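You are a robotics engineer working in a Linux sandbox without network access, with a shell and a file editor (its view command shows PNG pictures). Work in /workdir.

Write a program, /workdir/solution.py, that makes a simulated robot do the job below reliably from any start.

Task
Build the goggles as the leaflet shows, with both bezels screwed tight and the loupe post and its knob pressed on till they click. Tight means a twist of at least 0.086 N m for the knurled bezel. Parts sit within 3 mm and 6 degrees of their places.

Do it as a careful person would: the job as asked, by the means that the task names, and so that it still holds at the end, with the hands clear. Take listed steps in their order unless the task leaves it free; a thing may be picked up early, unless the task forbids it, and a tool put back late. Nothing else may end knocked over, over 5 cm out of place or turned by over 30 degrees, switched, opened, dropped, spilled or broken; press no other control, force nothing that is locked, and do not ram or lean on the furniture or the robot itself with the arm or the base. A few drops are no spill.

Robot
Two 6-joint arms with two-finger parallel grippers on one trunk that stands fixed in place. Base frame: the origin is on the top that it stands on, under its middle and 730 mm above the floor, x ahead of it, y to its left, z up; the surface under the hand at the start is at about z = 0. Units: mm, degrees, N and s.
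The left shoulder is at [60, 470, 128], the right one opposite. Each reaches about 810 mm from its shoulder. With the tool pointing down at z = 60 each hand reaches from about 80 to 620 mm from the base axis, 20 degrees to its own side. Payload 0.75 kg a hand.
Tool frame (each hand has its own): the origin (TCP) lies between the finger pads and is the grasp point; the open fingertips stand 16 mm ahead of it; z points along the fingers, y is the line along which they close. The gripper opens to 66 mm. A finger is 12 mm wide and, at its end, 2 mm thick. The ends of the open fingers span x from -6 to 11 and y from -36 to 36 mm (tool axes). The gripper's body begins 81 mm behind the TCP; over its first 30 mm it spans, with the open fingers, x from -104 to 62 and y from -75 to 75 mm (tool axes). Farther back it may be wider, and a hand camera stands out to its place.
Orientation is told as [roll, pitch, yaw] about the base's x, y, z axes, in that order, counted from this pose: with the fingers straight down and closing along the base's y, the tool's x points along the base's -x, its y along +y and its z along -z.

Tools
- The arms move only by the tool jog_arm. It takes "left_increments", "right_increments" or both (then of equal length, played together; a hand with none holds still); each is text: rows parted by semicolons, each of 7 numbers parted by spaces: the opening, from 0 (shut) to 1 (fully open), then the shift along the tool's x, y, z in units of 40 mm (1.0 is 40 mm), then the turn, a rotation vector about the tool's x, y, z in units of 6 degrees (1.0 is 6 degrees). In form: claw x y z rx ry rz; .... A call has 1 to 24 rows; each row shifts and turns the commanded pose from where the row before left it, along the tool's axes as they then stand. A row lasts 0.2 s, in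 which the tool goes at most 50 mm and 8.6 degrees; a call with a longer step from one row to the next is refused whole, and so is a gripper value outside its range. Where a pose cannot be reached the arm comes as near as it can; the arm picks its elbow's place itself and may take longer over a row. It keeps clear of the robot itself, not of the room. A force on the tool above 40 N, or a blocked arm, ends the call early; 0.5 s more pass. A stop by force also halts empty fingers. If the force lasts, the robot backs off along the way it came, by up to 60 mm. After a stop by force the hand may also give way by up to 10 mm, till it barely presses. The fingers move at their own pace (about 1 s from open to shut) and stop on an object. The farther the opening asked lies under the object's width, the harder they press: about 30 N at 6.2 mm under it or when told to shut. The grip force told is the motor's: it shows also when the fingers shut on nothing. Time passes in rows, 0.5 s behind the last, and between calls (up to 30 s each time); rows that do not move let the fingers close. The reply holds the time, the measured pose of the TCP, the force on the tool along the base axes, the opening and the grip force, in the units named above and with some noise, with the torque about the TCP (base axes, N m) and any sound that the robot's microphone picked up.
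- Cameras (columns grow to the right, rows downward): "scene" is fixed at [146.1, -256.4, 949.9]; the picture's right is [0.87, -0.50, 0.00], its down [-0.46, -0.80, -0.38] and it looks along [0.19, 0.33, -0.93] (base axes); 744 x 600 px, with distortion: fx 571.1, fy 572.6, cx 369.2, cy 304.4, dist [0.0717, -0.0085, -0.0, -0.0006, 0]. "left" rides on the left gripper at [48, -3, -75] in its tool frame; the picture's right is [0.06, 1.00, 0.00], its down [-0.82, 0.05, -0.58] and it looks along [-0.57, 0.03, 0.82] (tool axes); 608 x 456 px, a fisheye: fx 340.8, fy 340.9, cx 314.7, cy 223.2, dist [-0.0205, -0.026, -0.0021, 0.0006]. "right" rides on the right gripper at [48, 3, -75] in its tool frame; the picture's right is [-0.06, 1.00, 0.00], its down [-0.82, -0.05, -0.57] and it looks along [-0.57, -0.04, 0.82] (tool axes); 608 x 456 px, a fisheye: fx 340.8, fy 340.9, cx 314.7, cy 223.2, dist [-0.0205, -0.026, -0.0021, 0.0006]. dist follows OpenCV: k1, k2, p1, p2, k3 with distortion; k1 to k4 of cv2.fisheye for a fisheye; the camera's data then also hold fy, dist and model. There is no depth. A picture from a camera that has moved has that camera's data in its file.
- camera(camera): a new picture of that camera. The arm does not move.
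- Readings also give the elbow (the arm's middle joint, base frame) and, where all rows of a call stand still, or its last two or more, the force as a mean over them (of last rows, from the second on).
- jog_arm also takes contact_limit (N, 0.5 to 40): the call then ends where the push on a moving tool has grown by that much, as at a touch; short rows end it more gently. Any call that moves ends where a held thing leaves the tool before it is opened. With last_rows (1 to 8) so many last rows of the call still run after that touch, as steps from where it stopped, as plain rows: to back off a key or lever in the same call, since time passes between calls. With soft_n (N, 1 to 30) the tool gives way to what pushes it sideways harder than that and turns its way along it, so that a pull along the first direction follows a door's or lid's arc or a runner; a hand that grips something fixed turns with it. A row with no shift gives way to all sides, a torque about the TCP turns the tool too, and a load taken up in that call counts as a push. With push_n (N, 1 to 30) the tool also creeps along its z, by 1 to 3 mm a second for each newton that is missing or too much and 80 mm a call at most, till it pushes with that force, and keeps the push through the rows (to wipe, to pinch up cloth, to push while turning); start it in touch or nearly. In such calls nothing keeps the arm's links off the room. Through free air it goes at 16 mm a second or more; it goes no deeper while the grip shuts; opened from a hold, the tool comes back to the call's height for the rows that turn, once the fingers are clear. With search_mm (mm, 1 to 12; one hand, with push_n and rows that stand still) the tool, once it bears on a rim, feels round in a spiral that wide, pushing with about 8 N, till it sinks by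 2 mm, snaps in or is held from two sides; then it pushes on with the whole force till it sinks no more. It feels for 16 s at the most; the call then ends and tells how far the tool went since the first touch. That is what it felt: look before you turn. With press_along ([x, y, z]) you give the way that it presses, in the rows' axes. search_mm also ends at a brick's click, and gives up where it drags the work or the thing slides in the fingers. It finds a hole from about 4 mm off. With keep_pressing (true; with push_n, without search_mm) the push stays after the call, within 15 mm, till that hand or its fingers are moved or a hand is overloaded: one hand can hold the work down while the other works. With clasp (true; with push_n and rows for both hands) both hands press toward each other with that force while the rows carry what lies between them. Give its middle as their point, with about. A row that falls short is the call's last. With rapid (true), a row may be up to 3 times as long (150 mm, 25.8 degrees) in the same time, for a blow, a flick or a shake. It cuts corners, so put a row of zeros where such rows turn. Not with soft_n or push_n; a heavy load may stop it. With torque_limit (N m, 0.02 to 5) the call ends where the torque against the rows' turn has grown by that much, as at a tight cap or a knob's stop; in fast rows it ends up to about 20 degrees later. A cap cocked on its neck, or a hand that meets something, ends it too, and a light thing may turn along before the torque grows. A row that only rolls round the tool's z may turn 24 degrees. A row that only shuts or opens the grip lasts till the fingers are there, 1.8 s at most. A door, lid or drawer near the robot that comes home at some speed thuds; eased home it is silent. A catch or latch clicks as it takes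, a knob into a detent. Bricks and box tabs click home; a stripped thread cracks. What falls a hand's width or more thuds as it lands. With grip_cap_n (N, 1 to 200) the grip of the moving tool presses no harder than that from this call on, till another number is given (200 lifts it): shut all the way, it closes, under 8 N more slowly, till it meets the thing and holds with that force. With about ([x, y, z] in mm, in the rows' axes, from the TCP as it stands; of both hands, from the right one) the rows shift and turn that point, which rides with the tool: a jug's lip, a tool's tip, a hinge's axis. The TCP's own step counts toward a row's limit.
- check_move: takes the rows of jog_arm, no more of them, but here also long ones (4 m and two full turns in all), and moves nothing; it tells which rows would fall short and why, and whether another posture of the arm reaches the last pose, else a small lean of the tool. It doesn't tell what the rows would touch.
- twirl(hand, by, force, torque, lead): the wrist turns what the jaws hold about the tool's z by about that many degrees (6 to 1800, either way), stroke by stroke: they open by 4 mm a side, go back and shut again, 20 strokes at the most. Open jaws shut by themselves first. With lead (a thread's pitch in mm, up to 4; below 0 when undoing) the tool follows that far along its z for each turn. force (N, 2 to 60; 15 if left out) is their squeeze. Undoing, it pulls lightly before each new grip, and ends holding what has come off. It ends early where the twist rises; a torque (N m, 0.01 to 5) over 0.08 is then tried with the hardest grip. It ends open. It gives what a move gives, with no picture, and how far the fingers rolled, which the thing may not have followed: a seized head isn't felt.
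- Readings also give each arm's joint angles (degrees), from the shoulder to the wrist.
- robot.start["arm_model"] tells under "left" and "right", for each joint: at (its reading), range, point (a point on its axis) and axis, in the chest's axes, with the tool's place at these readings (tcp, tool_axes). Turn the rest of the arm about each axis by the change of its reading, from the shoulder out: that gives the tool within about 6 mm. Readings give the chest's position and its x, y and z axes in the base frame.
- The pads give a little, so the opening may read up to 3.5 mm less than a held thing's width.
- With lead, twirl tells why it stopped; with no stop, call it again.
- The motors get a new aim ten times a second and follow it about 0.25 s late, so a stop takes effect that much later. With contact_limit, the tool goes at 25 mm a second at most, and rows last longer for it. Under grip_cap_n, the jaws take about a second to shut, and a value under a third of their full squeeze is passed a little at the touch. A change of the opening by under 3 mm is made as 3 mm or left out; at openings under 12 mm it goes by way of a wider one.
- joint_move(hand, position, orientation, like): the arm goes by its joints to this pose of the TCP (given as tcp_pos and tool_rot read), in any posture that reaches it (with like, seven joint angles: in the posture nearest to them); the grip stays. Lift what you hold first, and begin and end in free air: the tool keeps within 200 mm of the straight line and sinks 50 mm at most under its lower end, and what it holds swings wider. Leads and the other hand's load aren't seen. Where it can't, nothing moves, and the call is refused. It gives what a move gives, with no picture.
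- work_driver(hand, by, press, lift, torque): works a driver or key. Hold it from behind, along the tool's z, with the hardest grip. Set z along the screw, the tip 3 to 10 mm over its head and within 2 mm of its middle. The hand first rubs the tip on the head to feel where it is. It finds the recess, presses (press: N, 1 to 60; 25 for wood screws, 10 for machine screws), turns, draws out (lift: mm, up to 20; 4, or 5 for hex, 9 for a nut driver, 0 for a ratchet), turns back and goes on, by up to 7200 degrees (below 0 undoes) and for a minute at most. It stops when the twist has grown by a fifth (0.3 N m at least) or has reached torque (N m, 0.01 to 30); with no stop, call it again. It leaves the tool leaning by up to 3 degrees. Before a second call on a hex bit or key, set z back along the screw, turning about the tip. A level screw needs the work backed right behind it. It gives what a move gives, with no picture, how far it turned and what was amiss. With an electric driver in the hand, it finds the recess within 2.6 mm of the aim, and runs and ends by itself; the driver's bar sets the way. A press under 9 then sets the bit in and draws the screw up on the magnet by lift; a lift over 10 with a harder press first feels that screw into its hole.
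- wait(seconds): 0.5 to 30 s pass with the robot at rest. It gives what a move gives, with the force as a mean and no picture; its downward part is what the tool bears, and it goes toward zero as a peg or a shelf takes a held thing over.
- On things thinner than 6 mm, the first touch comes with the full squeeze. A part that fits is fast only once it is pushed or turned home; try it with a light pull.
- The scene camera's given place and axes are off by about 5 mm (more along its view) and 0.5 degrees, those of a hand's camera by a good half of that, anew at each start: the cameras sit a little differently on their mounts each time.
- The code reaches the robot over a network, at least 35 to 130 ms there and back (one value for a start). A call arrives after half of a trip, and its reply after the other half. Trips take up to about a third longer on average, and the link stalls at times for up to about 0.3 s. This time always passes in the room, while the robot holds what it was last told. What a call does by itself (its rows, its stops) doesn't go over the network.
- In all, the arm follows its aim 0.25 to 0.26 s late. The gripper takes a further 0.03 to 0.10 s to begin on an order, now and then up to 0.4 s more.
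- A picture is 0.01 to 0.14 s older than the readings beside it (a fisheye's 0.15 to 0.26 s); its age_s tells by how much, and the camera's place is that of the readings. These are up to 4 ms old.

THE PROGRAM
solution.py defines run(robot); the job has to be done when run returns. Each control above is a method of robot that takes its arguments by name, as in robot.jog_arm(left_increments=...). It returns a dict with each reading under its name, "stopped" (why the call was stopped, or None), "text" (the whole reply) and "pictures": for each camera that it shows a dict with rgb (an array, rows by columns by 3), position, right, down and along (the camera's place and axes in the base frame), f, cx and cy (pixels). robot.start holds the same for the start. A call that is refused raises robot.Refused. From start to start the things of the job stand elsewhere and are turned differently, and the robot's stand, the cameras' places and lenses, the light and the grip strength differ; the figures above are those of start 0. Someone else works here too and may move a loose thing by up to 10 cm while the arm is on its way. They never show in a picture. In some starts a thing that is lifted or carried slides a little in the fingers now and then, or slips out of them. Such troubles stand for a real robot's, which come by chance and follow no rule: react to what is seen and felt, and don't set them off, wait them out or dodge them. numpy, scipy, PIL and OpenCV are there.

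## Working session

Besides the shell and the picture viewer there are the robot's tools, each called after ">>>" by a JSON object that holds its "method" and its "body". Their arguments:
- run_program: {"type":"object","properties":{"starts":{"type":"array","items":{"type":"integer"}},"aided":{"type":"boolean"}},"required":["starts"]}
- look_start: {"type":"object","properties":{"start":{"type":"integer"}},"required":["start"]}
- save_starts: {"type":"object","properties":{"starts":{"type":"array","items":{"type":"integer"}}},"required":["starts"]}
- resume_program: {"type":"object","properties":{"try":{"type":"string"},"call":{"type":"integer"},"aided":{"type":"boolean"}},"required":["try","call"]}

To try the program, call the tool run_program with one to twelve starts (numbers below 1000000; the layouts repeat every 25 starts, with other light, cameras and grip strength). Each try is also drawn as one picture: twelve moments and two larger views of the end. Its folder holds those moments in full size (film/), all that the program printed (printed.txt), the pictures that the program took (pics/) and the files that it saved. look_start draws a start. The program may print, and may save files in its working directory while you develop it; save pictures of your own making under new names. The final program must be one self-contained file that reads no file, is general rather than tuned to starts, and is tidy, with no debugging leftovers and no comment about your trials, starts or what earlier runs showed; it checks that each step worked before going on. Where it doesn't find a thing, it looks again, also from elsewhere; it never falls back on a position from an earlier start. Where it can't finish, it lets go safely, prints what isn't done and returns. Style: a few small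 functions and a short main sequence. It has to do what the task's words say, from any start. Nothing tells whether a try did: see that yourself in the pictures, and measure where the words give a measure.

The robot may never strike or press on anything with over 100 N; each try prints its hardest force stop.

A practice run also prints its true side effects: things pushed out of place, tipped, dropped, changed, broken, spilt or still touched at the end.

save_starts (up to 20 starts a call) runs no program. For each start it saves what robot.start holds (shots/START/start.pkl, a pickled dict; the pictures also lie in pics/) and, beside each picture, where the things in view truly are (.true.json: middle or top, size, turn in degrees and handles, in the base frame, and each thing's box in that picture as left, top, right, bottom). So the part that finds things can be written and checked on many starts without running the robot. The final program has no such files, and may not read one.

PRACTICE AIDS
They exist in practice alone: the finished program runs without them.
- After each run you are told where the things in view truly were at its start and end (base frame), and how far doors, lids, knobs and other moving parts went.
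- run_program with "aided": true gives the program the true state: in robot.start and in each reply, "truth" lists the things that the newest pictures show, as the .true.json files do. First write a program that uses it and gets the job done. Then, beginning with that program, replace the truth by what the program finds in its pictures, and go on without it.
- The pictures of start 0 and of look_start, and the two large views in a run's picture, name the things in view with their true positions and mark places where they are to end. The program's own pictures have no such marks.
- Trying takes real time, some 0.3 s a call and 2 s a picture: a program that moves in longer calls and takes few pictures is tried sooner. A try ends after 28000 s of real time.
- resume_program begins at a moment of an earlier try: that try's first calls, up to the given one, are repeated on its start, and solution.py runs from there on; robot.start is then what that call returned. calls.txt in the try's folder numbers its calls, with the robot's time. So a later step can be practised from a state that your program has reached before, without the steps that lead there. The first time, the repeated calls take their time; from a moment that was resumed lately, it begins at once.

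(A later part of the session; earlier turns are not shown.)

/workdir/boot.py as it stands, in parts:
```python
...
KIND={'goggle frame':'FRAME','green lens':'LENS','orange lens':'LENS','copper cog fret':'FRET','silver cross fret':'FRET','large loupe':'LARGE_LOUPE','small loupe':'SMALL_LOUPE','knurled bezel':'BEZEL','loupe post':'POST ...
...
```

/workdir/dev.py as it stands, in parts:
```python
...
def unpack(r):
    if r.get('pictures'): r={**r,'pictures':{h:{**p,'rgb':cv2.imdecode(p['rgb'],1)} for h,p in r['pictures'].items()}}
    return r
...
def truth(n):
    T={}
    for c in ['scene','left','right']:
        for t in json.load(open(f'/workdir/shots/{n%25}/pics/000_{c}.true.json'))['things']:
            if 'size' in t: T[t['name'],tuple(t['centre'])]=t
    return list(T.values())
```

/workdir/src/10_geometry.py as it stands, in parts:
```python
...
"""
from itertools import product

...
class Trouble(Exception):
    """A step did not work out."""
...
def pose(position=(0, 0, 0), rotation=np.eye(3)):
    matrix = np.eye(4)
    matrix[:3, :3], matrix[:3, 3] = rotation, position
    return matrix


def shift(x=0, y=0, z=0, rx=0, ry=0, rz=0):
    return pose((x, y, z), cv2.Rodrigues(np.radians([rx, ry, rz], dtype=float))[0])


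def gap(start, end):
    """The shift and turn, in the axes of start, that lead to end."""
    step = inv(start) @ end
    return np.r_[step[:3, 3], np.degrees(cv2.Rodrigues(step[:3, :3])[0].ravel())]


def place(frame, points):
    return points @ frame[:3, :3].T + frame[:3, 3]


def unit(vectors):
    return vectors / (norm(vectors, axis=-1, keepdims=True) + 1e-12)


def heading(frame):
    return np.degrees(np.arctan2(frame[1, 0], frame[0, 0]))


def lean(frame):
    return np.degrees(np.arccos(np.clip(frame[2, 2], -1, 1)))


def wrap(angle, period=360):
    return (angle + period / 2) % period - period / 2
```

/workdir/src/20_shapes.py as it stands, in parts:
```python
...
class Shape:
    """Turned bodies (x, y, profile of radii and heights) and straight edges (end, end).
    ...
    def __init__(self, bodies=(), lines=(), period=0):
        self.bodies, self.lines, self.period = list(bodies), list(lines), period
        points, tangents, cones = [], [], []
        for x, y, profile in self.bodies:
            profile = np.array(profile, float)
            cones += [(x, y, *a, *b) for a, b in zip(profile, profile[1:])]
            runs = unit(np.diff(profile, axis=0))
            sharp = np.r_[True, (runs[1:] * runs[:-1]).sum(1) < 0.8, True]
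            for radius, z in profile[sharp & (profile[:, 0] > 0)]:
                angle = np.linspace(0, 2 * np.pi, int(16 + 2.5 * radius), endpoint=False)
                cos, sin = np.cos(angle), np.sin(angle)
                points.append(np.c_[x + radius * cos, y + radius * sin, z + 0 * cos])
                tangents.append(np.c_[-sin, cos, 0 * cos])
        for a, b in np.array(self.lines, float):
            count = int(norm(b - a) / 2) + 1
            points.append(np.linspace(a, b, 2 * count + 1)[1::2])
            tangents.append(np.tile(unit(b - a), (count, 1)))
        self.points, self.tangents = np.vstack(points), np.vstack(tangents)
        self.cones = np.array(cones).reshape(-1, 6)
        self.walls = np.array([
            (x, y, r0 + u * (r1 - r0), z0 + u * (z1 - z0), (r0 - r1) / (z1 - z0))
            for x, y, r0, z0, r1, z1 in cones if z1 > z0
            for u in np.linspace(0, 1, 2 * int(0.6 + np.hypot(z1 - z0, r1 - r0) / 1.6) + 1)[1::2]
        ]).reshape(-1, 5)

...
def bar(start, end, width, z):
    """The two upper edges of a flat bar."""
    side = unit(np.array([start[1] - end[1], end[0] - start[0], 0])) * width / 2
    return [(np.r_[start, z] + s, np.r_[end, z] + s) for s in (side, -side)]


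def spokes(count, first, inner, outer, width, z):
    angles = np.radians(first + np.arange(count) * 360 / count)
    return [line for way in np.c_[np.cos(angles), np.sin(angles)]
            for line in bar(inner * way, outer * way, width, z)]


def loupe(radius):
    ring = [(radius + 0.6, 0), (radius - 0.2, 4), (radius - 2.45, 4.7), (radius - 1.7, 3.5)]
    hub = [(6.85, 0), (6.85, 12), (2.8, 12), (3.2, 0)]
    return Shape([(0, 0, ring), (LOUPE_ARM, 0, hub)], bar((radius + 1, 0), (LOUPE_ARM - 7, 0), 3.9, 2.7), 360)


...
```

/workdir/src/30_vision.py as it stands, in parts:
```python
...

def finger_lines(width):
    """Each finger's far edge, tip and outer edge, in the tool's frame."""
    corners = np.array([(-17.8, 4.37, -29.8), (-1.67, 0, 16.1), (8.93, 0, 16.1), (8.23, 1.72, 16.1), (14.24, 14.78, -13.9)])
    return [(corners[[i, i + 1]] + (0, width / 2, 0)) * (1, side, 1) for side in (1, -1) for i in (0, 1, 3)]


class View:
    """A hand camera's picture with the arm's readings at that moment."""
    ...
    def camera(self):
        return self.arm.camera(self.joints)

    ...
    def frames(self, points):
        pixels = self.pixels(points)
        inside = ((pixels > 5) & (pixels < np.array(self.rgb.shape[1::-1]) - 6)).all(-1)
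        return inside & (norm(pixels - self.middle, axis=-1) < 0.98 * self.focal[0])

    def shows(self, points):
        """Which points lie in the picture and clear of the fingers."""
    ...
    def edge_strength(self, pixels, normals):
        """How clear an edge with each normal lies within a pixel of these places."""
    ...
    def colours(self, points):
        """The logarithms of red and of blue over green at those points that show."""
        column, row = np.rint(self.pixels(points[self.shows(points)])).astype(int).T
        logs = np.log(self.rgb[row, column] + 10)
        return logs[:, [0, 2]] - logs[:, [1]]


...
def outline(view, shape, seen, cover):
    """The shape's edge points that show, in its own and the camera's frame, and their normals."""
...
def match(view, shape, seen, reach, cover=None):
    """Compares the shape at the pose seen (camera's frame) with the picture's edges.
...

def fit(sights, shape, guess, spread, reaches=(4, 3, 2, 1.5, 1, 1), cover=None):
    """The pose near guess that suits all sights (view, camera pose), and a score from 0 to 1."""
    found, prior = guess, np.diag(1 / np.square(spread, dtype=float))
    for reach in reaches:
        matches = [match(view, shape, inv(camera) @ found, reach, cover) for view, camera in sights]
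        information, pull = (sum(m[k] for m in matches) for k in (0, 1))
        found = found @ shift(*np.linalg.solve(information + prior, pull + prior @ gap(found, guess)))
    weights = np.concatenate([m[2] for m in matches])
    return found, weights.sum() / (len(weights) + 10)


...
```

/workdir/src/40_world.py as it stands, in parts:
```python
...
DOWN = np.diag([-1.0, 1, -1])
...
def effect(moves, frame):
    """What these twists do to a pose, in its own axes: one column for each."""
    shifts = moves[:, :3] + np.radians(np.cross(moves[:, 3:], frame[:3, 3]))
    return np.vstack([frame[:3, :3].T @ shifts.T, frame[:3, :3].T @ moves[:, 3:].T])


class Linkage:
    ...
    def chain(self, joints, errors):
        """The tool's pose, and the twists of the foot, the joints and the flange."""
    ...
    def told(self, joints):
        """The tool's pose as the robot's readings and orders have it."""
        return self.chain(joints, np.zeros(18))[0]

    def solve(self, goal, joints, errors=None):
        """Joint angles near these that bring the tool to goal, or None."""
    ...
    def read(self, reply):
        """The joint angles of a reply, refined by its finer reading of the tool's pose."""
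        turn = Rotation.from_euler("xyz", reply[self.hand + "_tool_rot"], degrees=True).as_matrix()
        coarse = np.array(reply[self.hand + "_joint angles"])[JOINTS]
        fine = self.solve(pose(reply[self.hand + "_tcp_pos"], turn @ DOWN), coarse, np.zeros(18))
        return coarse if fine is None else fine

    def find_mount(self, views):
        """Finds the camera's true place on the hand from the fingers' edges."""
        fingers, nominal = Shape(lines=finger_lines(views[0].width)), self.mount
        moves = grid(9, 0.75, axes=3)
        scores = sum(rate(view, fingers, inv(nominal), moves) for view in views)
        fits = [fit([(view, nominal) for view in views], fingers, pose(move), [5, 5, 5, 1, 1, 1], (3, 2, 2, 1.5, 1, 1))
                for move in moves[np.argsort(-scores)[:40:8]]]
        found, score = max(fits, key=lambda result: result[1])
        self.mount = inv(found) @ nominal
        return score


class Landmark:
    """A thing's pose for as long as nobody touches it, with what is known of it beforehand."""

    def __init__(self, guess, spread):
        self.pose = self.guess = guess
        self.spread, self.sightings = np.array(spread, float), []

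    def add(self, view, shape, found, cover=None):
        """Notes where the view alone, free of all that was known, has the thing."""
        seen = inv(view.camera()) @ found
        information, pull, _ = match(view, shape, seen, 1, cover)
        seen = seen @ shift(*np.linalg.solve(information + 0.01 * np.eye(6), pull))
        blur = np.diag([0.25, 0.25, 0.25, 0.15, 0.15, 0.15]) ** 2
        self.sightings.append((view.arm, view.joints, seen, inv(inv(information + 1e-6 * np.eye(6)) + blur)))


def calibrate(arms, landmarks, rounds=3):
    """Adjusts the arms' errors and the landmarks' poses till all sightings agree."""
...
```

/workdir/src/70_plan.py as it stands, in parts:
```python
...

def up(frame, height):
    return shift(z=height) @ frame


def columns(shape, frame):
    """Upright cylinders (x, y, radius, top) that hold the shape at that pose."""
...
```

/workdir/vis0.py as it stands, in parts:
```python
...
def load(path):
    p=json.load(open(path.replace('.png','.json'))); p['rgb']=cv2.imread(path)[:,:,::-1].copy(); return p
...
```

View /workdir/pics/m.png

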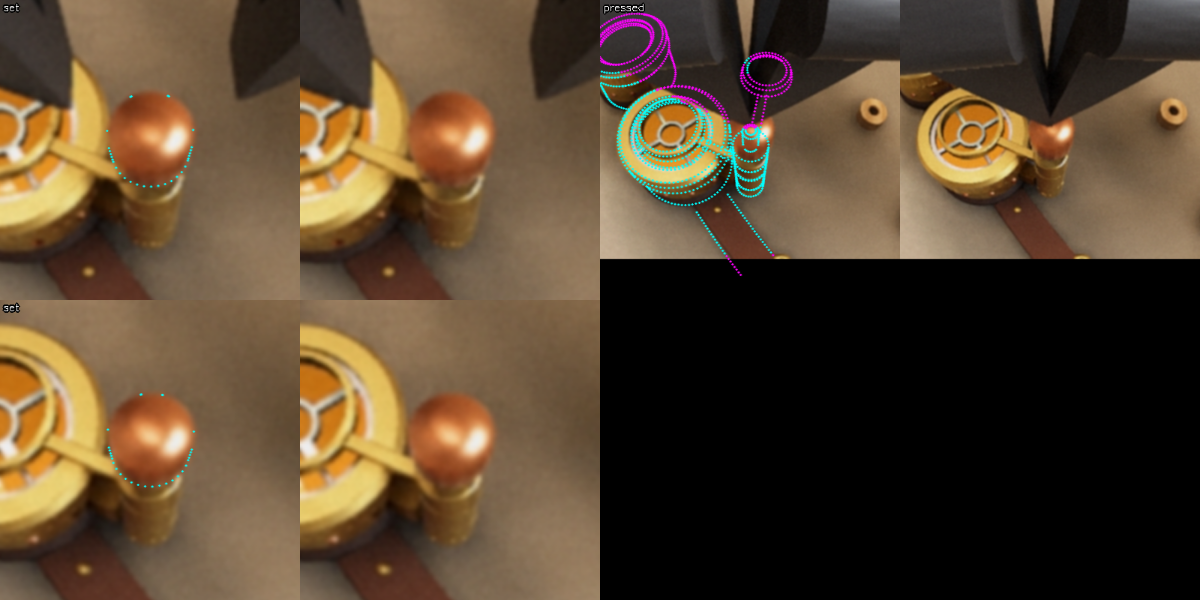

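```bash
cd /workdir
python - <<'E'
import re
s=open('src/20_shapes.py').read()
s=s.replace("np.linspace(0, 1, 2 * int(0.6 + np.hypot(z1 - z0, r1 - r0) / 1.6) + 1)[1::2]","np.linspace(0, 1, 2 * int(1 + np.hypot(z1 - z0, r1 - r0) / 1.6) + 1)[1::2]")
s=s.replace('''        self.cones = np.array(cones).reshape(-1, 6)
''','''        self.cones = np.array(cones).reshape(-1, 6)
        self.top = max([z for *_, z in cones], default=0)
''')
s=s[:s.index('def loupe(')]+'''def fret(boss, count, first):
    rim = [(23.2, 0.5), (23.65, 3), (19.2, 3), (20, 0.5)]
    return Shape([(0, 0, rim), (0, 0, boss)], spokes(count, first, 11, 19, 1.7, 3), 360 / count)


def loupe(radius):
    ring = [(radius + 0.6, 0), (radius - 0.2, 4), (radius - 2.45, 4.7), (radius - 1.7, 3.5)]
    hub = [(6.85, 0), (6.85, 12), (2.8, 12), (3.2, 0)]
    return Shape([(0, 0, ring), (LOUPE_ARM, 0, hub)], bar((radius + 1, 0), (LOUPE_ARM - 7, 0), 3.9, 2.7), 360)


def dome(radius, z, height):
    return [(radius * np.cos(angle), z + height * np.sin(angle)) for angle in np.linspace(0, np.pi / 2, 25)]


CUP_SPAN, LUG, LOUPE_ARM = 78, (22, -38.1), 44
CUP = [(28.9, 0), (28.1, 26.2), (25.5, 26.8), (24.9, 36), (24.3, 30.3), (20.6, 30.3), (20.6, 3.2)]
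FRAME = Shape([(0, 0, CUP), (0, CUP_SPAN, CUP), (*LUG, [(6.9, 14), (6.8, 26.2), (3.55, 26.2), (3.5, 14)])],
              bar((0, -32), (0, -78), 20.7, 1.5) + bar((0, 110), (0, 156), 20.7, 1.5), 360)
LENS = Shape([(0, 0, [(23.3, 0.5), (23.8, 4), (0, 4)])])
COG_FRET = fret([(4.1, 3), (4.1, 0.5)], 5, -90)
CROSS_FRET = fret([(7, 0.5), (7, 3), (5.5, 3), (5.5, 0.5)], 4, 0)
BEZEL = Shape([(0, 0, [(29.8, 1.4), (29.6, 10), (27.6, 12), (21.15, 12), (22, 10)])])
POST = Shape([(0, 0, [(6.8, 12), (6.8, 27.2), (2.8, 27.2), (2.9, 61), (1.8, 62), (0, 62)])])
KNOB = Shape([(0, 0, [(7.9, 0)] + dome(8, 9, 6))])
LARGE_LOUPE, SMALL_LOUPE = loupe(17), loupe(12)
'''
open('src/20_shapes.py','w').write(s)

s=open('src/30_vision.py').read()
s=s[:s.index('def fit(')]+'''def fit(sights, shape, guess, spread, cover=None, reaches=(3, 2, 1.5, 1, 1)):
    """The pose near guess that suits all sights (view, camera pose), and a score from 0 to 1."""
    found, prior = guess, np.diag(1 / np.square(spread, dtype=float))
    for reach in reaches:
        matches = [match(view, shape, inv(camera) @ found, reach, cover) for view, camera in sights]
        information, pull = (sum(m[k] for m in matches) for k in (0, 1))
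        found = found @ shift(*np.linalg.solve(information + prior, pull + prior @ gap(found, guess)))
    weights = np.concatenate([m[2] for m in matches])
    return found, weights.sum() / (len(weights) + 10)


def rate(view, shape, seen, moves, cover=None):
    """Rough scores of the shape at the pose seen, shifted by each move along its own axes."""
    _, spots, normals = outline(view, shape, seen, cover)
    every = len(spots) // 120 + 1
    pixels = view.pixels(spots[::every] + (moves @ seen[:3, :3].T)[:, None])
    return view.edge_strength(pixels, normals[::every]).sum(1) / (len(spots[::every]) + 10)


def grid(half, step):
    """Points spaced by step that reach half, one number for each axis, to both sides."""
    return np.array(list(product(*(np.arange(-(h // step), h // step + 1) * step for h in half))))


def track(sights, shape, guesses, half, spread, cover=None, starts=1):
    """The shape's pose within about half (x, y, z) of one of the guesses, and its score."""
    moves = grid(half, norm(guesses[0][:3, 3] - sights[0][1][:3, 3]) / 190)
    peaks = []
    for guess in guesses:
        scores = np.mean([rate(view, shape, inv(camera) @ guess, moves, cover) for view, camera in sights], 0)
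        scores -= 0.02 * norm(moves, axis=1) / (max(half) + 1)
        for _ in range(starts):
            best = scores.argmax()
            peaks.append((scores[best], guess @ pose(moves[best])))
            scores[norm(moves - moves[best], axis=1) < 1.5] = 0
    peaks.sort(key=lambda peak: -peak[0])
    return max((fit(sights, shape, start, spread, cover) for _, start in peaks[:starts]), key=lambda result: result[1])


def turns(shape, guess):
    """All the ways that the shape may be turned at that place."""
    return [guess @ shift(rz=angle) for angle in np.arange(0, shape.period or 1, 4)]


def scan(view, shape, centre, half, count):
    """The likeliest places of the upright shape within half (x, y) of centre."""
    to_camera, peaks = inv(view.camera()), []
    for tile in centre + grid((*half, 0), 30):
        seen = to_camera @ pose(tile)
        if norm(seen[:3, 3]) < SIGHT and view.frames(seen[:3, 3]):
            moves = grid((16, 16, 0), norm(seen[:3, 3]) / 190)
            scores = rate(view, shape, seen, moves)
            peaks.append((scores.max(), tile + moves[scores.argmax()]))
    return [pose(spot) for spot in distinct([peak for peak in peaks if peak[0] > 0.25], count)]


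def distinct(rated, count):
    """The best of these (score, place) that lie apart."""
    spots = []
    for _, spot in sorted(rated, key=lambda item: -item[0]):
        if len(spots) < count and all(norm(spot - other) > 10 for other in spots):
            spots.append(spot)
    return spots
'''
s=s.replace('''def finger_lines(''','''SIGHT = 400


def finger_lines(''',1)
open('src/30_vision.py','w').write(s)

s=open('src/40_world.py').read()
a=s.index('        fingers, nominal =');b=s.index('class Landmark')
s=s[:a]+'''        fingers, nominal = Shape(lines=finger_lines(views[0].width)), self.mount
        found, score = track([(view, nominal) for view in views], fingers, [np.eye(4)], (9, 9, 9), [5, 5, 5, 1, 1, 1], starts=6)
        self.mount = inv(found) @ nominal
        return score


'''+s[b:]
open('src/40_world.py','w').write(s)
E
cat > src/50_arm.py <<'E'
# ---------------------------------------------------------------- moving an arm

REACH, WIDEST = 600, 66
SAG = np.array([0, 1.1, 0.45, 0, 0, 0])
FRICTION = np.array([0.15, 0.95, 0.2, 0.1, 0.1, 0.1])


def hand_pose(position, yaw=0, tilt=0):
    """The tool's pose: fingers down, then leaning away from the camera by tilt."""
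    return shift(*position, rz=yaw) @ pose(rotation=DOWN) @ shift(ry=-tilt)


class Arm(Linkage):
    """Moves one arm by its true geometry, allowing for the sag and friction of its joints."""

    def __init__(self, robot, hand):
        super().__init__(robot.start, hand)
        self.robot, self.opening, self.heard = robot, WIDEST, ""
        self.take(robot.start)
        self.order = self.joints - SAG

    def take(self, reply):
        self.joints, self.stopped = self.read(reply), reply.get("stopped")
        self.width, self.load = reply[self.hand + "_gripper_width"], reply[self.hand + "_contact_force"][2]
        self.twist = reply[self.hand + "_moment"][2]
        self.heard += str(reply.get("heard") or "")
        if self.stopped:
            self.order = self.joints

    def call(self, name, **arguments):
        try:
            self.take(getattr(self.robot, name)(**arguments))
        except self.robot.Refused as refusal:
            raise Trouble(f"the {self.hand} arm refused a move: {refusal}")
        if self.stopped and "torque_limit" not in arguments:
            raise Trouble(self.stopped)

    def now(self):
        return self.tool(self.joints)

    def send(self, orders, **options):
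        """Plays joint orders as rows of steps of the tool."""
        path = [self.order]
        for order in orders:
            step = gap(self.told(path[-1]), self.told(order))
            path.extend(np.linspace(path[-1], order, int(max(norm(step[:3]) / 45, norm(step[3:]) / 8)) + 2)[1:])
        while len(path) > 1:
            part, path = path[:25], path[24:]
            steps = [gap(self.told(a), self.told(b)) / [40, 40, 40, 6, 6, 6] for a, b in zip(part, part[1:])]
            rows = [" ".join(f"{value:.5f}" for value in (self.opening / WIDEST, *step)) for step in steps]
            self.order = part[-1]
            self.call("jog_arm", **{self.hand + "_increments": "; ".join(rows)}, **options)

    def command(self, order):
        """Sets the joints' order outright."""
        goal = self.told(order)
        angles = Rotation.from_matrix(goal[:3, :3] @ DOWN).as_euler("xyz", degrees=True)
        self.order = order
        self.call("joint_move", hand=self.hand, position=goal[:3, 3].tolist(), orientation=angles.tolist(),
                  like=np.insert(order, 2, 0).tolist())

    def unload(self):
        """Stays in place, but presses on nothing."""
        self.command(self.joints - SAG)

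    def bearing(self, point):
        return np.degrees(np.arctan2(point[1] - self.points[1, 1], point[0] - self.points[1, 0]))

    def posture(self, goal):
        """The joint angles for a pose of the tool, elbow up, or None if it is out of reach."""
        wrist = place(goal, np.array([0, 0, -200]))
        if norm(wrist - self.points[1]) > REACH:
            return None
        bearing = self.bearing(wrist)
        joints = self.solve(goal, np.array([-bearing, 20, 65, 0, 90, heading(goal) + 180 - bearing]) * [self.side, 1, 1, 1, 1, self.side])
        if joints is None or (abs(wrap(joints) - self.limits.mean(1)) > np.ptp(self.limits, axis=1) / 2 - 4).any():
            return None
        return wrap(joints)

    def near(self, goal):
        """The goal, drawn toward the shoulder till it is within reach."""
        inward = unit((self.points[1] - goal[:3, 3]) * (1, 1, 0))
        for distance in range(0, 200, 10):
            if self.posture(pose(distance * inward) @ goal) is not None:
                return pose(distance * inward) @ goal
        raise Trouble(f"the {self.hand} arm cannot get near there")

    def jump(self, goal):
        """Goes by the joints, through free air, as near to goal as it gets."""
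        joints = self.posture(self.near(goal))
        self.command(joints - SAG + FRICTION * np.sign(joints - self.joints))

    def glide(self, goal, pace=30):
        """Moves the tool along a straight line, by pace a row."""
        start, end, origin = self.joints, self.posture(goal), self.now()[:3, 3]
        if end is None:
            raise Trouble(f"the {self.hand} arm cannot reach there")
        sliding = np.minimum(abs(end - start) / 0.4, 1)
        lead = (1 - sliding) * (self.order - start) + sliding * (FRICTION * np.sign(end - start) - SAG)
        count, orders = int(max(norm(goal[:3, 3] - origin) / pace, abs(end - start)[3:].max() / 6)) + 1, []
        for share in np.arange(1, count + 1) / count:
            between = start + share * (end - start)
            exact = self.solve(pose(origin + share * (goal[:3, 3] - origin), self.tool(between)[:3, :3]), between)
            orders.append(lead + (between if exact is None else exact))
        self.send(orders)

    def rise(self, height, pace=8):
        """Goes straight up to that height of the TCP, as far as it reaches."""
        for climb in np.arange(height - self.now()[2, 3], 3, -10):
            if self.posture(up(self.now(), climb)) is not None:
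                return self.glide(up(self.now(), climb), pace)

    def settle(self, goal, point, across, below, above):
        """Steps till a point of the tool lies where goal has it; base, elbow and wrist do the work."""
        for slack in np.linspace(1, 2.5, 60):
            tool, moves = self.chain(self.joints, self.errors)
            miss = place(goal, point) - place(tool, point)
            if self.load > 7 and -2 < miss[2] < 0:
                miss[2] = 0
            if norm(miss[:2]) < across * slack and -above * slack < miss[2] < below * slack:
                return
            if self.load > 14:
                raise Trouble(f"the {self.hand} hand meets something")
            step, turn = np.r_[0.7 * miss[:2], np.clip(0.5 * miss[2], -2, 3)], np.zeros(6)
            turn[::2] = np.linalg.solve(effect(moves[6:12:2], pose(place(tool, point)))[:3], step)
            self.send([self.order + turn])
        raise Trouble(f"the {self.hand} arm does not come to its place")

    def grip(self, opening, force=200):
        self.opening = min(opening, WIDEST)
        self.send([self.order], grip_cap_n=force)

    def push(self, force, rows=8, **options):
        """Presses straight down."""
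        self.send([self.order] * rows, push_n=force, press_along=(-self.now()[2, :3]).tolist(), **options)

    def roll(self, angle, rows=1, **options):
        """Turns the wrist, clockwise as seen from the hand."""
        self.send(np.linspace(self.order, self.order - np.eye(6)[5] * self.side * angle, rows + 1)[1:], **options)

    def look(self):
        self.send([self.order])
        picture = self.robot.camera(camera=self.hand)["pictures"][self.hand]
        return View(picture, self, self.joints, self.width)

    def park(self):
        home = hand_pose((230, 400 * self.side, 250), -30 * self.side)
        if norm(self.now()[:3, 3] - home[:3, 3]) > 50:
            self.rise(SAFE_HEIGHT, 20)
            self.jump(home)
E
python - <<'E'
s=open('/workdir/src/10_geometry.py').read()
s=s.replace('''def gap(''','''def up(frame, height):
    return shift(z=height) @ frame


def gap(''')
open('/workdir/src/10_geometry.py','w').write(s)
s=open('/workdir/src/50_arm.py').read()
s=s.replace("REACH, WIDEST = 600, 66","REACH, WIDEST, SAFE_HEIGHT = 600, 66, 140")
open('/workdir/src/50_arm.py','w').write(s)
E
cat > src/60_parts.py <<'E'
# ---------------------------------------------------------------- the parts and where they go

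TABLE_TOP, BOARD_TOP, PEDESTAL_TOP = LEVELS = 0, 9, 19
RIM, LUG_TOP, PIN_TOP = 36, 26, 76


@dataclass(eq=False)
class Part:
    """A part, its seat on the frame, and how it is held. Heights count from the foot."""

    name: str
    shape: Shape
    tint: tuple = (0, 0)            # its colour against the board's, see View.colours
    seat: np.ndarray = None         # its pose on the frame
    entry: float = 0                # the height at which it meets the frame
    grip: tuple = (0, 0, 0)         # the point to which the finger tips go
    width: float = 0                # its width between the fingers
    level: float = BOARD_TOP        # the height at which it is laid out
    mark: Landmark = None           # where it lies, while it is loose
    sits: np.ndarray = None         # its pose on the frame, once it is there
    fast: bool = False              # whether it has been screwed tight or has clicked

    @property
    def thin(self):
        return self.shape.top < 6


def leaflet():
    """The parts in the leaflet's order."""
    def on_post(z, turn):
        return shift(*LUG, z, rz=turn) @ shift(x=-LOUPE_ARM)

    brass, hub = (0.08, -0.4), (LOUPE_ARM, 0, 3.5)
    return [
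        Part("green lens", LENS, (-0.9, -0.37), shift(0, CUP_SPAN, 30.3), RIM, (0, 0, 0.7), 47.6, PEDESTAL_TOP),
        Part("orange lens", LENS, (0.45, -1.16), shift(0, 0, 30.3), RIM, (0, 0, 0.7), 47.6, PEDESTAL_TOP),
        Part("cog fret", COG_FRET, (0.25, -0.25), shift(0, CUP_SPAN, 34.3), RIM, (0, 0, 0.2), 47.4, PEDESTAL_TOP),
        Part("cross fret", CROSS_FRET, (-0.06, 0.14), shift(0, 0, 34.3), RIM, (0, 0, 0.2), 47.4, PEDESTAL_TOP),
        Part("left bezel", BEZEL, brass, shift(0, CUP_SPAN, 27.7), RIM + 1.3, (0, 0, 3), 59.2),
        Part("right bezel", BEZEL, brass, shift(0, 0, 27.7), RIM + 1.3, (0, 0, 3), 59.2),
        Part("loupe post", POST, (0.06, -0.25), shift(*LUG, 14), LUG_TOP, (0, 0, 15), 13.7),
        Part("large loupe", LARGE_LOUPE, brass, on_post(41, -60), PIN_TOP, hub, 13.7),
        Part("small loupe", SMALL_LOUPE, brass, on_post(53, -135), PIN_TOP, hub, 13.7),
        Part("knob", KNOB, (0.38, -0.33), shift(*LUG, 66), PIN_TOP, (0, 0, 2.5), 16)]
E
sed -i 's/^from itertools import product/from dataclasses import dataclass\nfrom itertools import product/' src/10_geometry.py
cat > src/65_bench.py <<'E'
# ---------------------------------------------------------------- finding things

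STATIONS = [(290, 60, 190, 10, 0), (330, 100, 170, 85, 0), (390, 115, 200, 45, 5), (350, 110, 230, -55, -5),
            (350, 240, 230, 0, -5), (260, 90, 230, -90, -10), (150, 200, 240, 0, -15), (240, 110, 220, 140, 0)]
MIDDLE, EXTENT = (310, 50), (270, 390)
LOOSE, UPRIGHT = [50, 50, 8, 10, 10, 50], [50, 50, 0.2, 0.1, 0.1, 50]
LIKELY = 0.45


def sights(views):
    return [(view, view.camera()) for view in views]


def facing(views, shape, found):
    """The views that show a good share of the shape at that pose."""
    points = [place(inv(view.camera()) @ found, shape.points) for view in views]
    return [view for view, spots in zip(views, points) if norm(spots.mean(0)) < SIGHT and view.shows(spots).mean() > 0.5]


def tint(views, shape, found):
    """The colour of the shape's upper faces against that of its surroundings."""
    turn = np.exp(1j * np.linspace(0, 2 * np.pi, 24, endpoint=False))
    faces = np.vstack([np.c_[x + (r0 + r1) / 2 * turn.real, y + (r0 + r1) / 2 * turn.imag, [(z0 + z1) / 2] * 24]
                       for x, y, r0, z0, r1, z1 in shape.cones if r0 > r1 + 0.3])
    around = np.vstack([np.c_[radius * turn.real, radius * turn.imag, [0] * 24] for radius in (45, 60, 75)])
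    pairs = [[view.colours(place(inv(view.camera()) @ found, points)) for points in (faces, around)] for view in views]
    return np.median([np.median(own, 0) - np.median(rest, 0) for own, rest in pairs if len(own) and len(rest)] or [(0, 0)], 0)


class Bench:
    """The arms, the frame and the parts, with all that the cameras have told of them."""

    def __init__(self, robot):
        self.arms = [Arm(robot, hand) for hand in ("left", "right")]
        self.frame, self.parts = Part("frame", FRAME), leaflet()
        self.marks, self.stands, self.board = [], [], np.eye(4)

    def tour(self, stations):
        """Takes pictures from these stations, with one arm after the other."""
        views = []
        for arm in self.arms[::-1]:
            self.make_way(arm)
            arm.rise(SAFE_HEIGHT, 20)
            for x, y, z, yaw, tilt in stations:
                arm.jump(hand_pose((x, MIDDLE[1] + arm.side * y, z), -arm.side * yaw, tilt))
                views.append(arm.look())
        return views

    def make_way(self, arm):
        for other in self.arms:
            if other is not arm:
                other.park()

    def survey(self):
        """Finds the frame and the parts, and with them the errors of the arms."""
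        views = self.tour(STATIONS)
        for arm in self.arms:
            if arm.find_mount([view for view in views if view.arm is arm][::2]) < 0.6:
                raise Trouble(f"the {arm.hand} camera does not show the fingers")
        if not self.search(self.frame, views, MIDDLE, EXTENT, 40):
            views += self.tour(np.add(STATIONS, (-40, 30, 20, 20, 0)))
            if not self.search(self.frame, views, MIDDLE, EXTENT, 40):
                raise Trouble("the frame is not to be seen")
        self.review(views, 12)
        for part in sorted(self.parts, key=lambda part: -len(part.shape.points)):
            self.search(part, views, MIDDLE, EXTENT, 7)
        self.review(views, 4)
        self.review(views, 2)
        self.board = self.frame.mark.pose
        self.stands = [(*part.mark.pose[:2, 3], 13 if part.thin else 9, PEDESTAL_TOP + 1)
                       for part in self.parts if part.mark and (part.thin or part.shape is POST)]
        bezels = [part for part in self.parts if part.shape is BEZEL and part.mark]
        for part, mark in zip(bezels, sorted((part.mark for part in bezels), key=lambda mark: -mark.pose[1, 3])):
            part.mark = mark

    def review(self, views, half):
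        """Matches all things anew in all views, and fits the arms to them."""
        self.marks = []
        for part in (self.frame, *self.parts):
            if part.mark:
                self.note(part, part.mark.pose, self.follow(part, views, part.mark.pose, half))
        calibrate(self.arms, self.marks, 5)

    def follow(self, part, views, guess, half):
        """The part's pose and score in each view that shows it."""
        spread = [5, 5, 1 + half / 3, 3, 3, 4]
        return [(view, *track(sights([view]), part.shape, [guess], (half, half, 0), spread))
                for view in facing(views, part.shape, guess)]

    def note(self, part, found, tracks=()):
        """Gives the part a new landmark, upright on a known level if it seems to be so."""
        level = min(LEVELS, key=lambda z: abs(z - found[2, 3]))
        if part is self.frame or abs(level - found[2, 3]) < 3 and lean(found) < max(4, 200 / np.ptp(part.shape.points[:, 0])):
            part.mark = Landmark(shift(*found[:2, 3], BOARD_TOP if part is self.frame else level, rz=heading(found)), UPRIGHT)
        else:
            part.mark = Landmark(found, LOOSE)
        self.marks.append(part.mark)
        for view, seen, score in tracks:
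            if score > LIKELY:
                part.mark.add(view, part.shape, seen)

    def search(self, part, views, centre, half, doubt, levels=None):
        """Looks for the part all over these views, which may be off by doubt."""
        core, rated = Shape(part.shape.bodies[:1]), []
        taken = np.array([column[:2] for column in self.obstacles(part, stands=False)] or [(0, 0)])
        for view, level in product(views, levels or [part.level]):
            for guess in scan(view, core, np.r_[centre, level], half, 5):
                found, score = fit(sights([view]), core, guess, [5, 5, 8, 5, 5, 1], reaches=(4, 3, 2, 1, 1))
                if score > LIKELY and norm(taken - found[:2, 3], axis=1).min() > 9:
                    rated.append((score, found[:3, 3]))
        merit, found, tracks = max((self.examine(part, views, spot, doubt) for spot in distinct(rated, 6)),
                                   key=lambda result: result[0], default=(0, None, None))
        if merit > LIKELY:
            part.mark = Landmark(found, LOOSE)
            for view, seen, score in tracks:
                if score > LIKELY:
                    part.mark.add(view, part.shape, seen)
            calibrate(self.arms, self.marks + [part.mark], 5)
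            self.note(part, part.mark.pose, tracks)
        return merit > LIKELY

    def examine(self, part, views, spot, doubt):
        """How well the part matches the thing at spot, its pose there, and its track in each view."""
        core = Shape(part.shape.bodies[:1])
        cores = sorted(self.follow(Part("", core), views, pose(spot), doubt), key=lambda item: -item[2])[:4]
        if len(cores) < 2:
            return 0, None, None
        seen_from = [(view, pose(spot - seen[:3, 3]) @ view.camera()) for view, seen, _ in cores]
        found, _ = track(seen_from, part.shape, turns(part.shape, pose(spot, cores[0][1][:3, :3])), (1.5, 1.5, 0), [2, 2, 3, 3, 3, 4], starts=3)
        tracks = self.follow(part, views, found, doubt)
        best = sorted(tracks, key=lambda item: -item[2])[:4]
        if len(best) < 2:
            return 0, None, None
        stain = 0 if part is self.frame else norm(tint([view for view, *_ in best], part.shape, found) - part.tint)
        return np.mean([score for *_, score in best]) - 0.25 * max(0, stain - 0.25), best[0][1], tracks

    def obstacles(self, but=None, stands=True):
        """Upright cylinders (x, y, radius, top) round all known things."""
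        things = [part for part in (self.frame, *self.parts) if part.mark and part is not but]
        return (self.stands if stands else []) + [c for part in things for c in columns(part.shape, part.mark.pose)]


def columns(shape, frame):
    """Upright cylinders (x, y, radius, top) that hold the shape at that pose."""
    return [(*place(frame, np.array([x, y, z]))[:2], radius, frame[2, 3] + z)
            for x, y, profile in shape.bodies for radius, z in profile]
E
mv src/70_plan.py plan_old.py; ./build.sh
cat > t3.py <<'E'
from dev import *
from boot import KIND
from multiprocessing import Pool
NAME={'frame':'goggle frame','cog fret':'copper cog fret','cross fret':'silver cross fret','left bezel':'knurled bezel','right bezel':'knurled bezel','knob':'copper knob'}
def centre(p,T):
    if p.name=='frame': return place(T,np.array([0,39,18.]))
    if 'loupe' in p.name and 'post' not in p.name: return place(T,np.array([16.5 if 'large' in p.name else 19,0,6]))
    return place(T,np.array([0,0,p.shape.top/2]))
class Still:
    def __init__(s,d):
        s.start,log=pickle.load(open(d+'/calls.pkl','rb'));s.start=unpack(s.start)
        s.shots=[(kw['camera'],log[i-1][2],unpack(r)['pictures'][kw['camera']]) for i,(k,kw,r) in enumerate(log) if k=='camera'][:16]
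def job(d):
    n=int(d.split('start')[1]);r=Still(d);b=Bench(r);t=time.time();A={a.hand:a for a in b.arms};ex=b.examine;L={}
    b.tour=lambda st:[View(pic,A[h],A[h].read(rep),rep[h+'_gripper_width']) for h,rep,pic in r.shots]
    def spy(part,*a):
        o=ex(part,*a);L.setdefault(part.name,[]).append(o[0]);return o
    b.examine=spy
    try: b.survey()
    except Trouble as e: return d+' '+str(e)
    out='%s %.0fs'%(d[5:],time.time()-t);tt=truth(n)
    for p in (b.frame,*b.parts):
        m=sorted(L.get(p.name,[]),reverse=True)+[0,0,0];nm=p.name[:3]+p.name.split()[-1][0]
        if not p.mark: out+=' %s MISSING(%.2f)'%(nm,m[0]);continue
        c=centre(p,p.mark.pose)
        if p is b.frame: off=c-[t for t in tt if t['name']=='goggle frame'][0]['centre'];off[2]=0
        t=min((t for t in tt if t['name']==NAME.get(p.name,p.name)),key=lambda t:norm(c-t['centre']));e=norm(c-off-t['centre'])
        yw=wrap(heading(p.mark.pose)-t['yaw']-(0 if 'loupe' in p.name else 90),p.shape.period) if p.shape.period else 0
        out+=' %s %.2f/%.2f'%(nm,m[0],m[1])+(' ERR%.0f'%e if e>3 else '')+(' YAW%.0f'%yw if abs(yw)>3 else '')+(' tilt%.0f/%d'%(lean(p.mark.pose),t['tilt']) if t['tilt'] or p.mark.spread[3]>1 else '')
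    return out
if __name__=='__main__':
    for o in Pool(2).imap(job,sorted(sum([glob.glob(x) for x in sys.argv[1:]],[]))): print(o,flush=True)
E
export OMP_NUM_THREADS=1 OPENBLAS_NUM_THREADS=1; python t3.py 'runs/013_start[01]'
```

```text
013_start0 127s fraf 0.85/0.85 grel 0.78/0.54 oral 0.86/0.59 cogf 0.82/0.55 crof 0.74/0.56 lefb 0.75/0.73 ERR198 tilt7/0 rigb 0.73/0.72 loup 0.70/0.68 larl 0.81/0.80 smal 0.74/0.61 knok 0.62/0.56
013_start1 129s fraf 0.85/0.85 grel 0.68/0.56 oral 0.86/0.58 cogf 0.79/0.55 crof 0.78/0.53 lefb 0.80/0.80 rigb 0.80/0.70 loup 0.70/0.69 larl 0.84/0.83 smal 0.78/0.43 knok 0.56/0.55 ERR284
```

```bash
cd /workdir; ls; cat build.sh; wc -l src/*
```

```text
__pycache__
acts.py
boot.py
build.sh
cand.pkl
cand.py
collect.py
dev.py
errfit.py
fing.py
fing2.py
fitkit.py
fitkit2.py
fitkit3.py
geo.py
harness.py
kin.py
last.sh
leaf.py
lg.sh
lib.py
mont.py
pics
plan_old.py
plot.py
poses0.pkl
poses1.pkl
poses2.pkl
runs
shots
show_true.py
solution.py
src
start0
state
t.py
t2.py
t3.py
vis0.py
vis1.py
#!/bin/bash
cd /workdir; python - <<'P'
import glob
open('lib.py','w').write('\n\n\n'.join(open(f).read().strip('\n') for f in sorted(glob.glob('src/*.py')))+'\n')
P
   58 src/10_geometry.py
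  115 src/20_shapes.py
  188 src/30_vision.py
  122 src/40_world.py
  150 src/50_arm.py
   44 src/60_parts.py
  146 src/65_bench.py
  823 total
```

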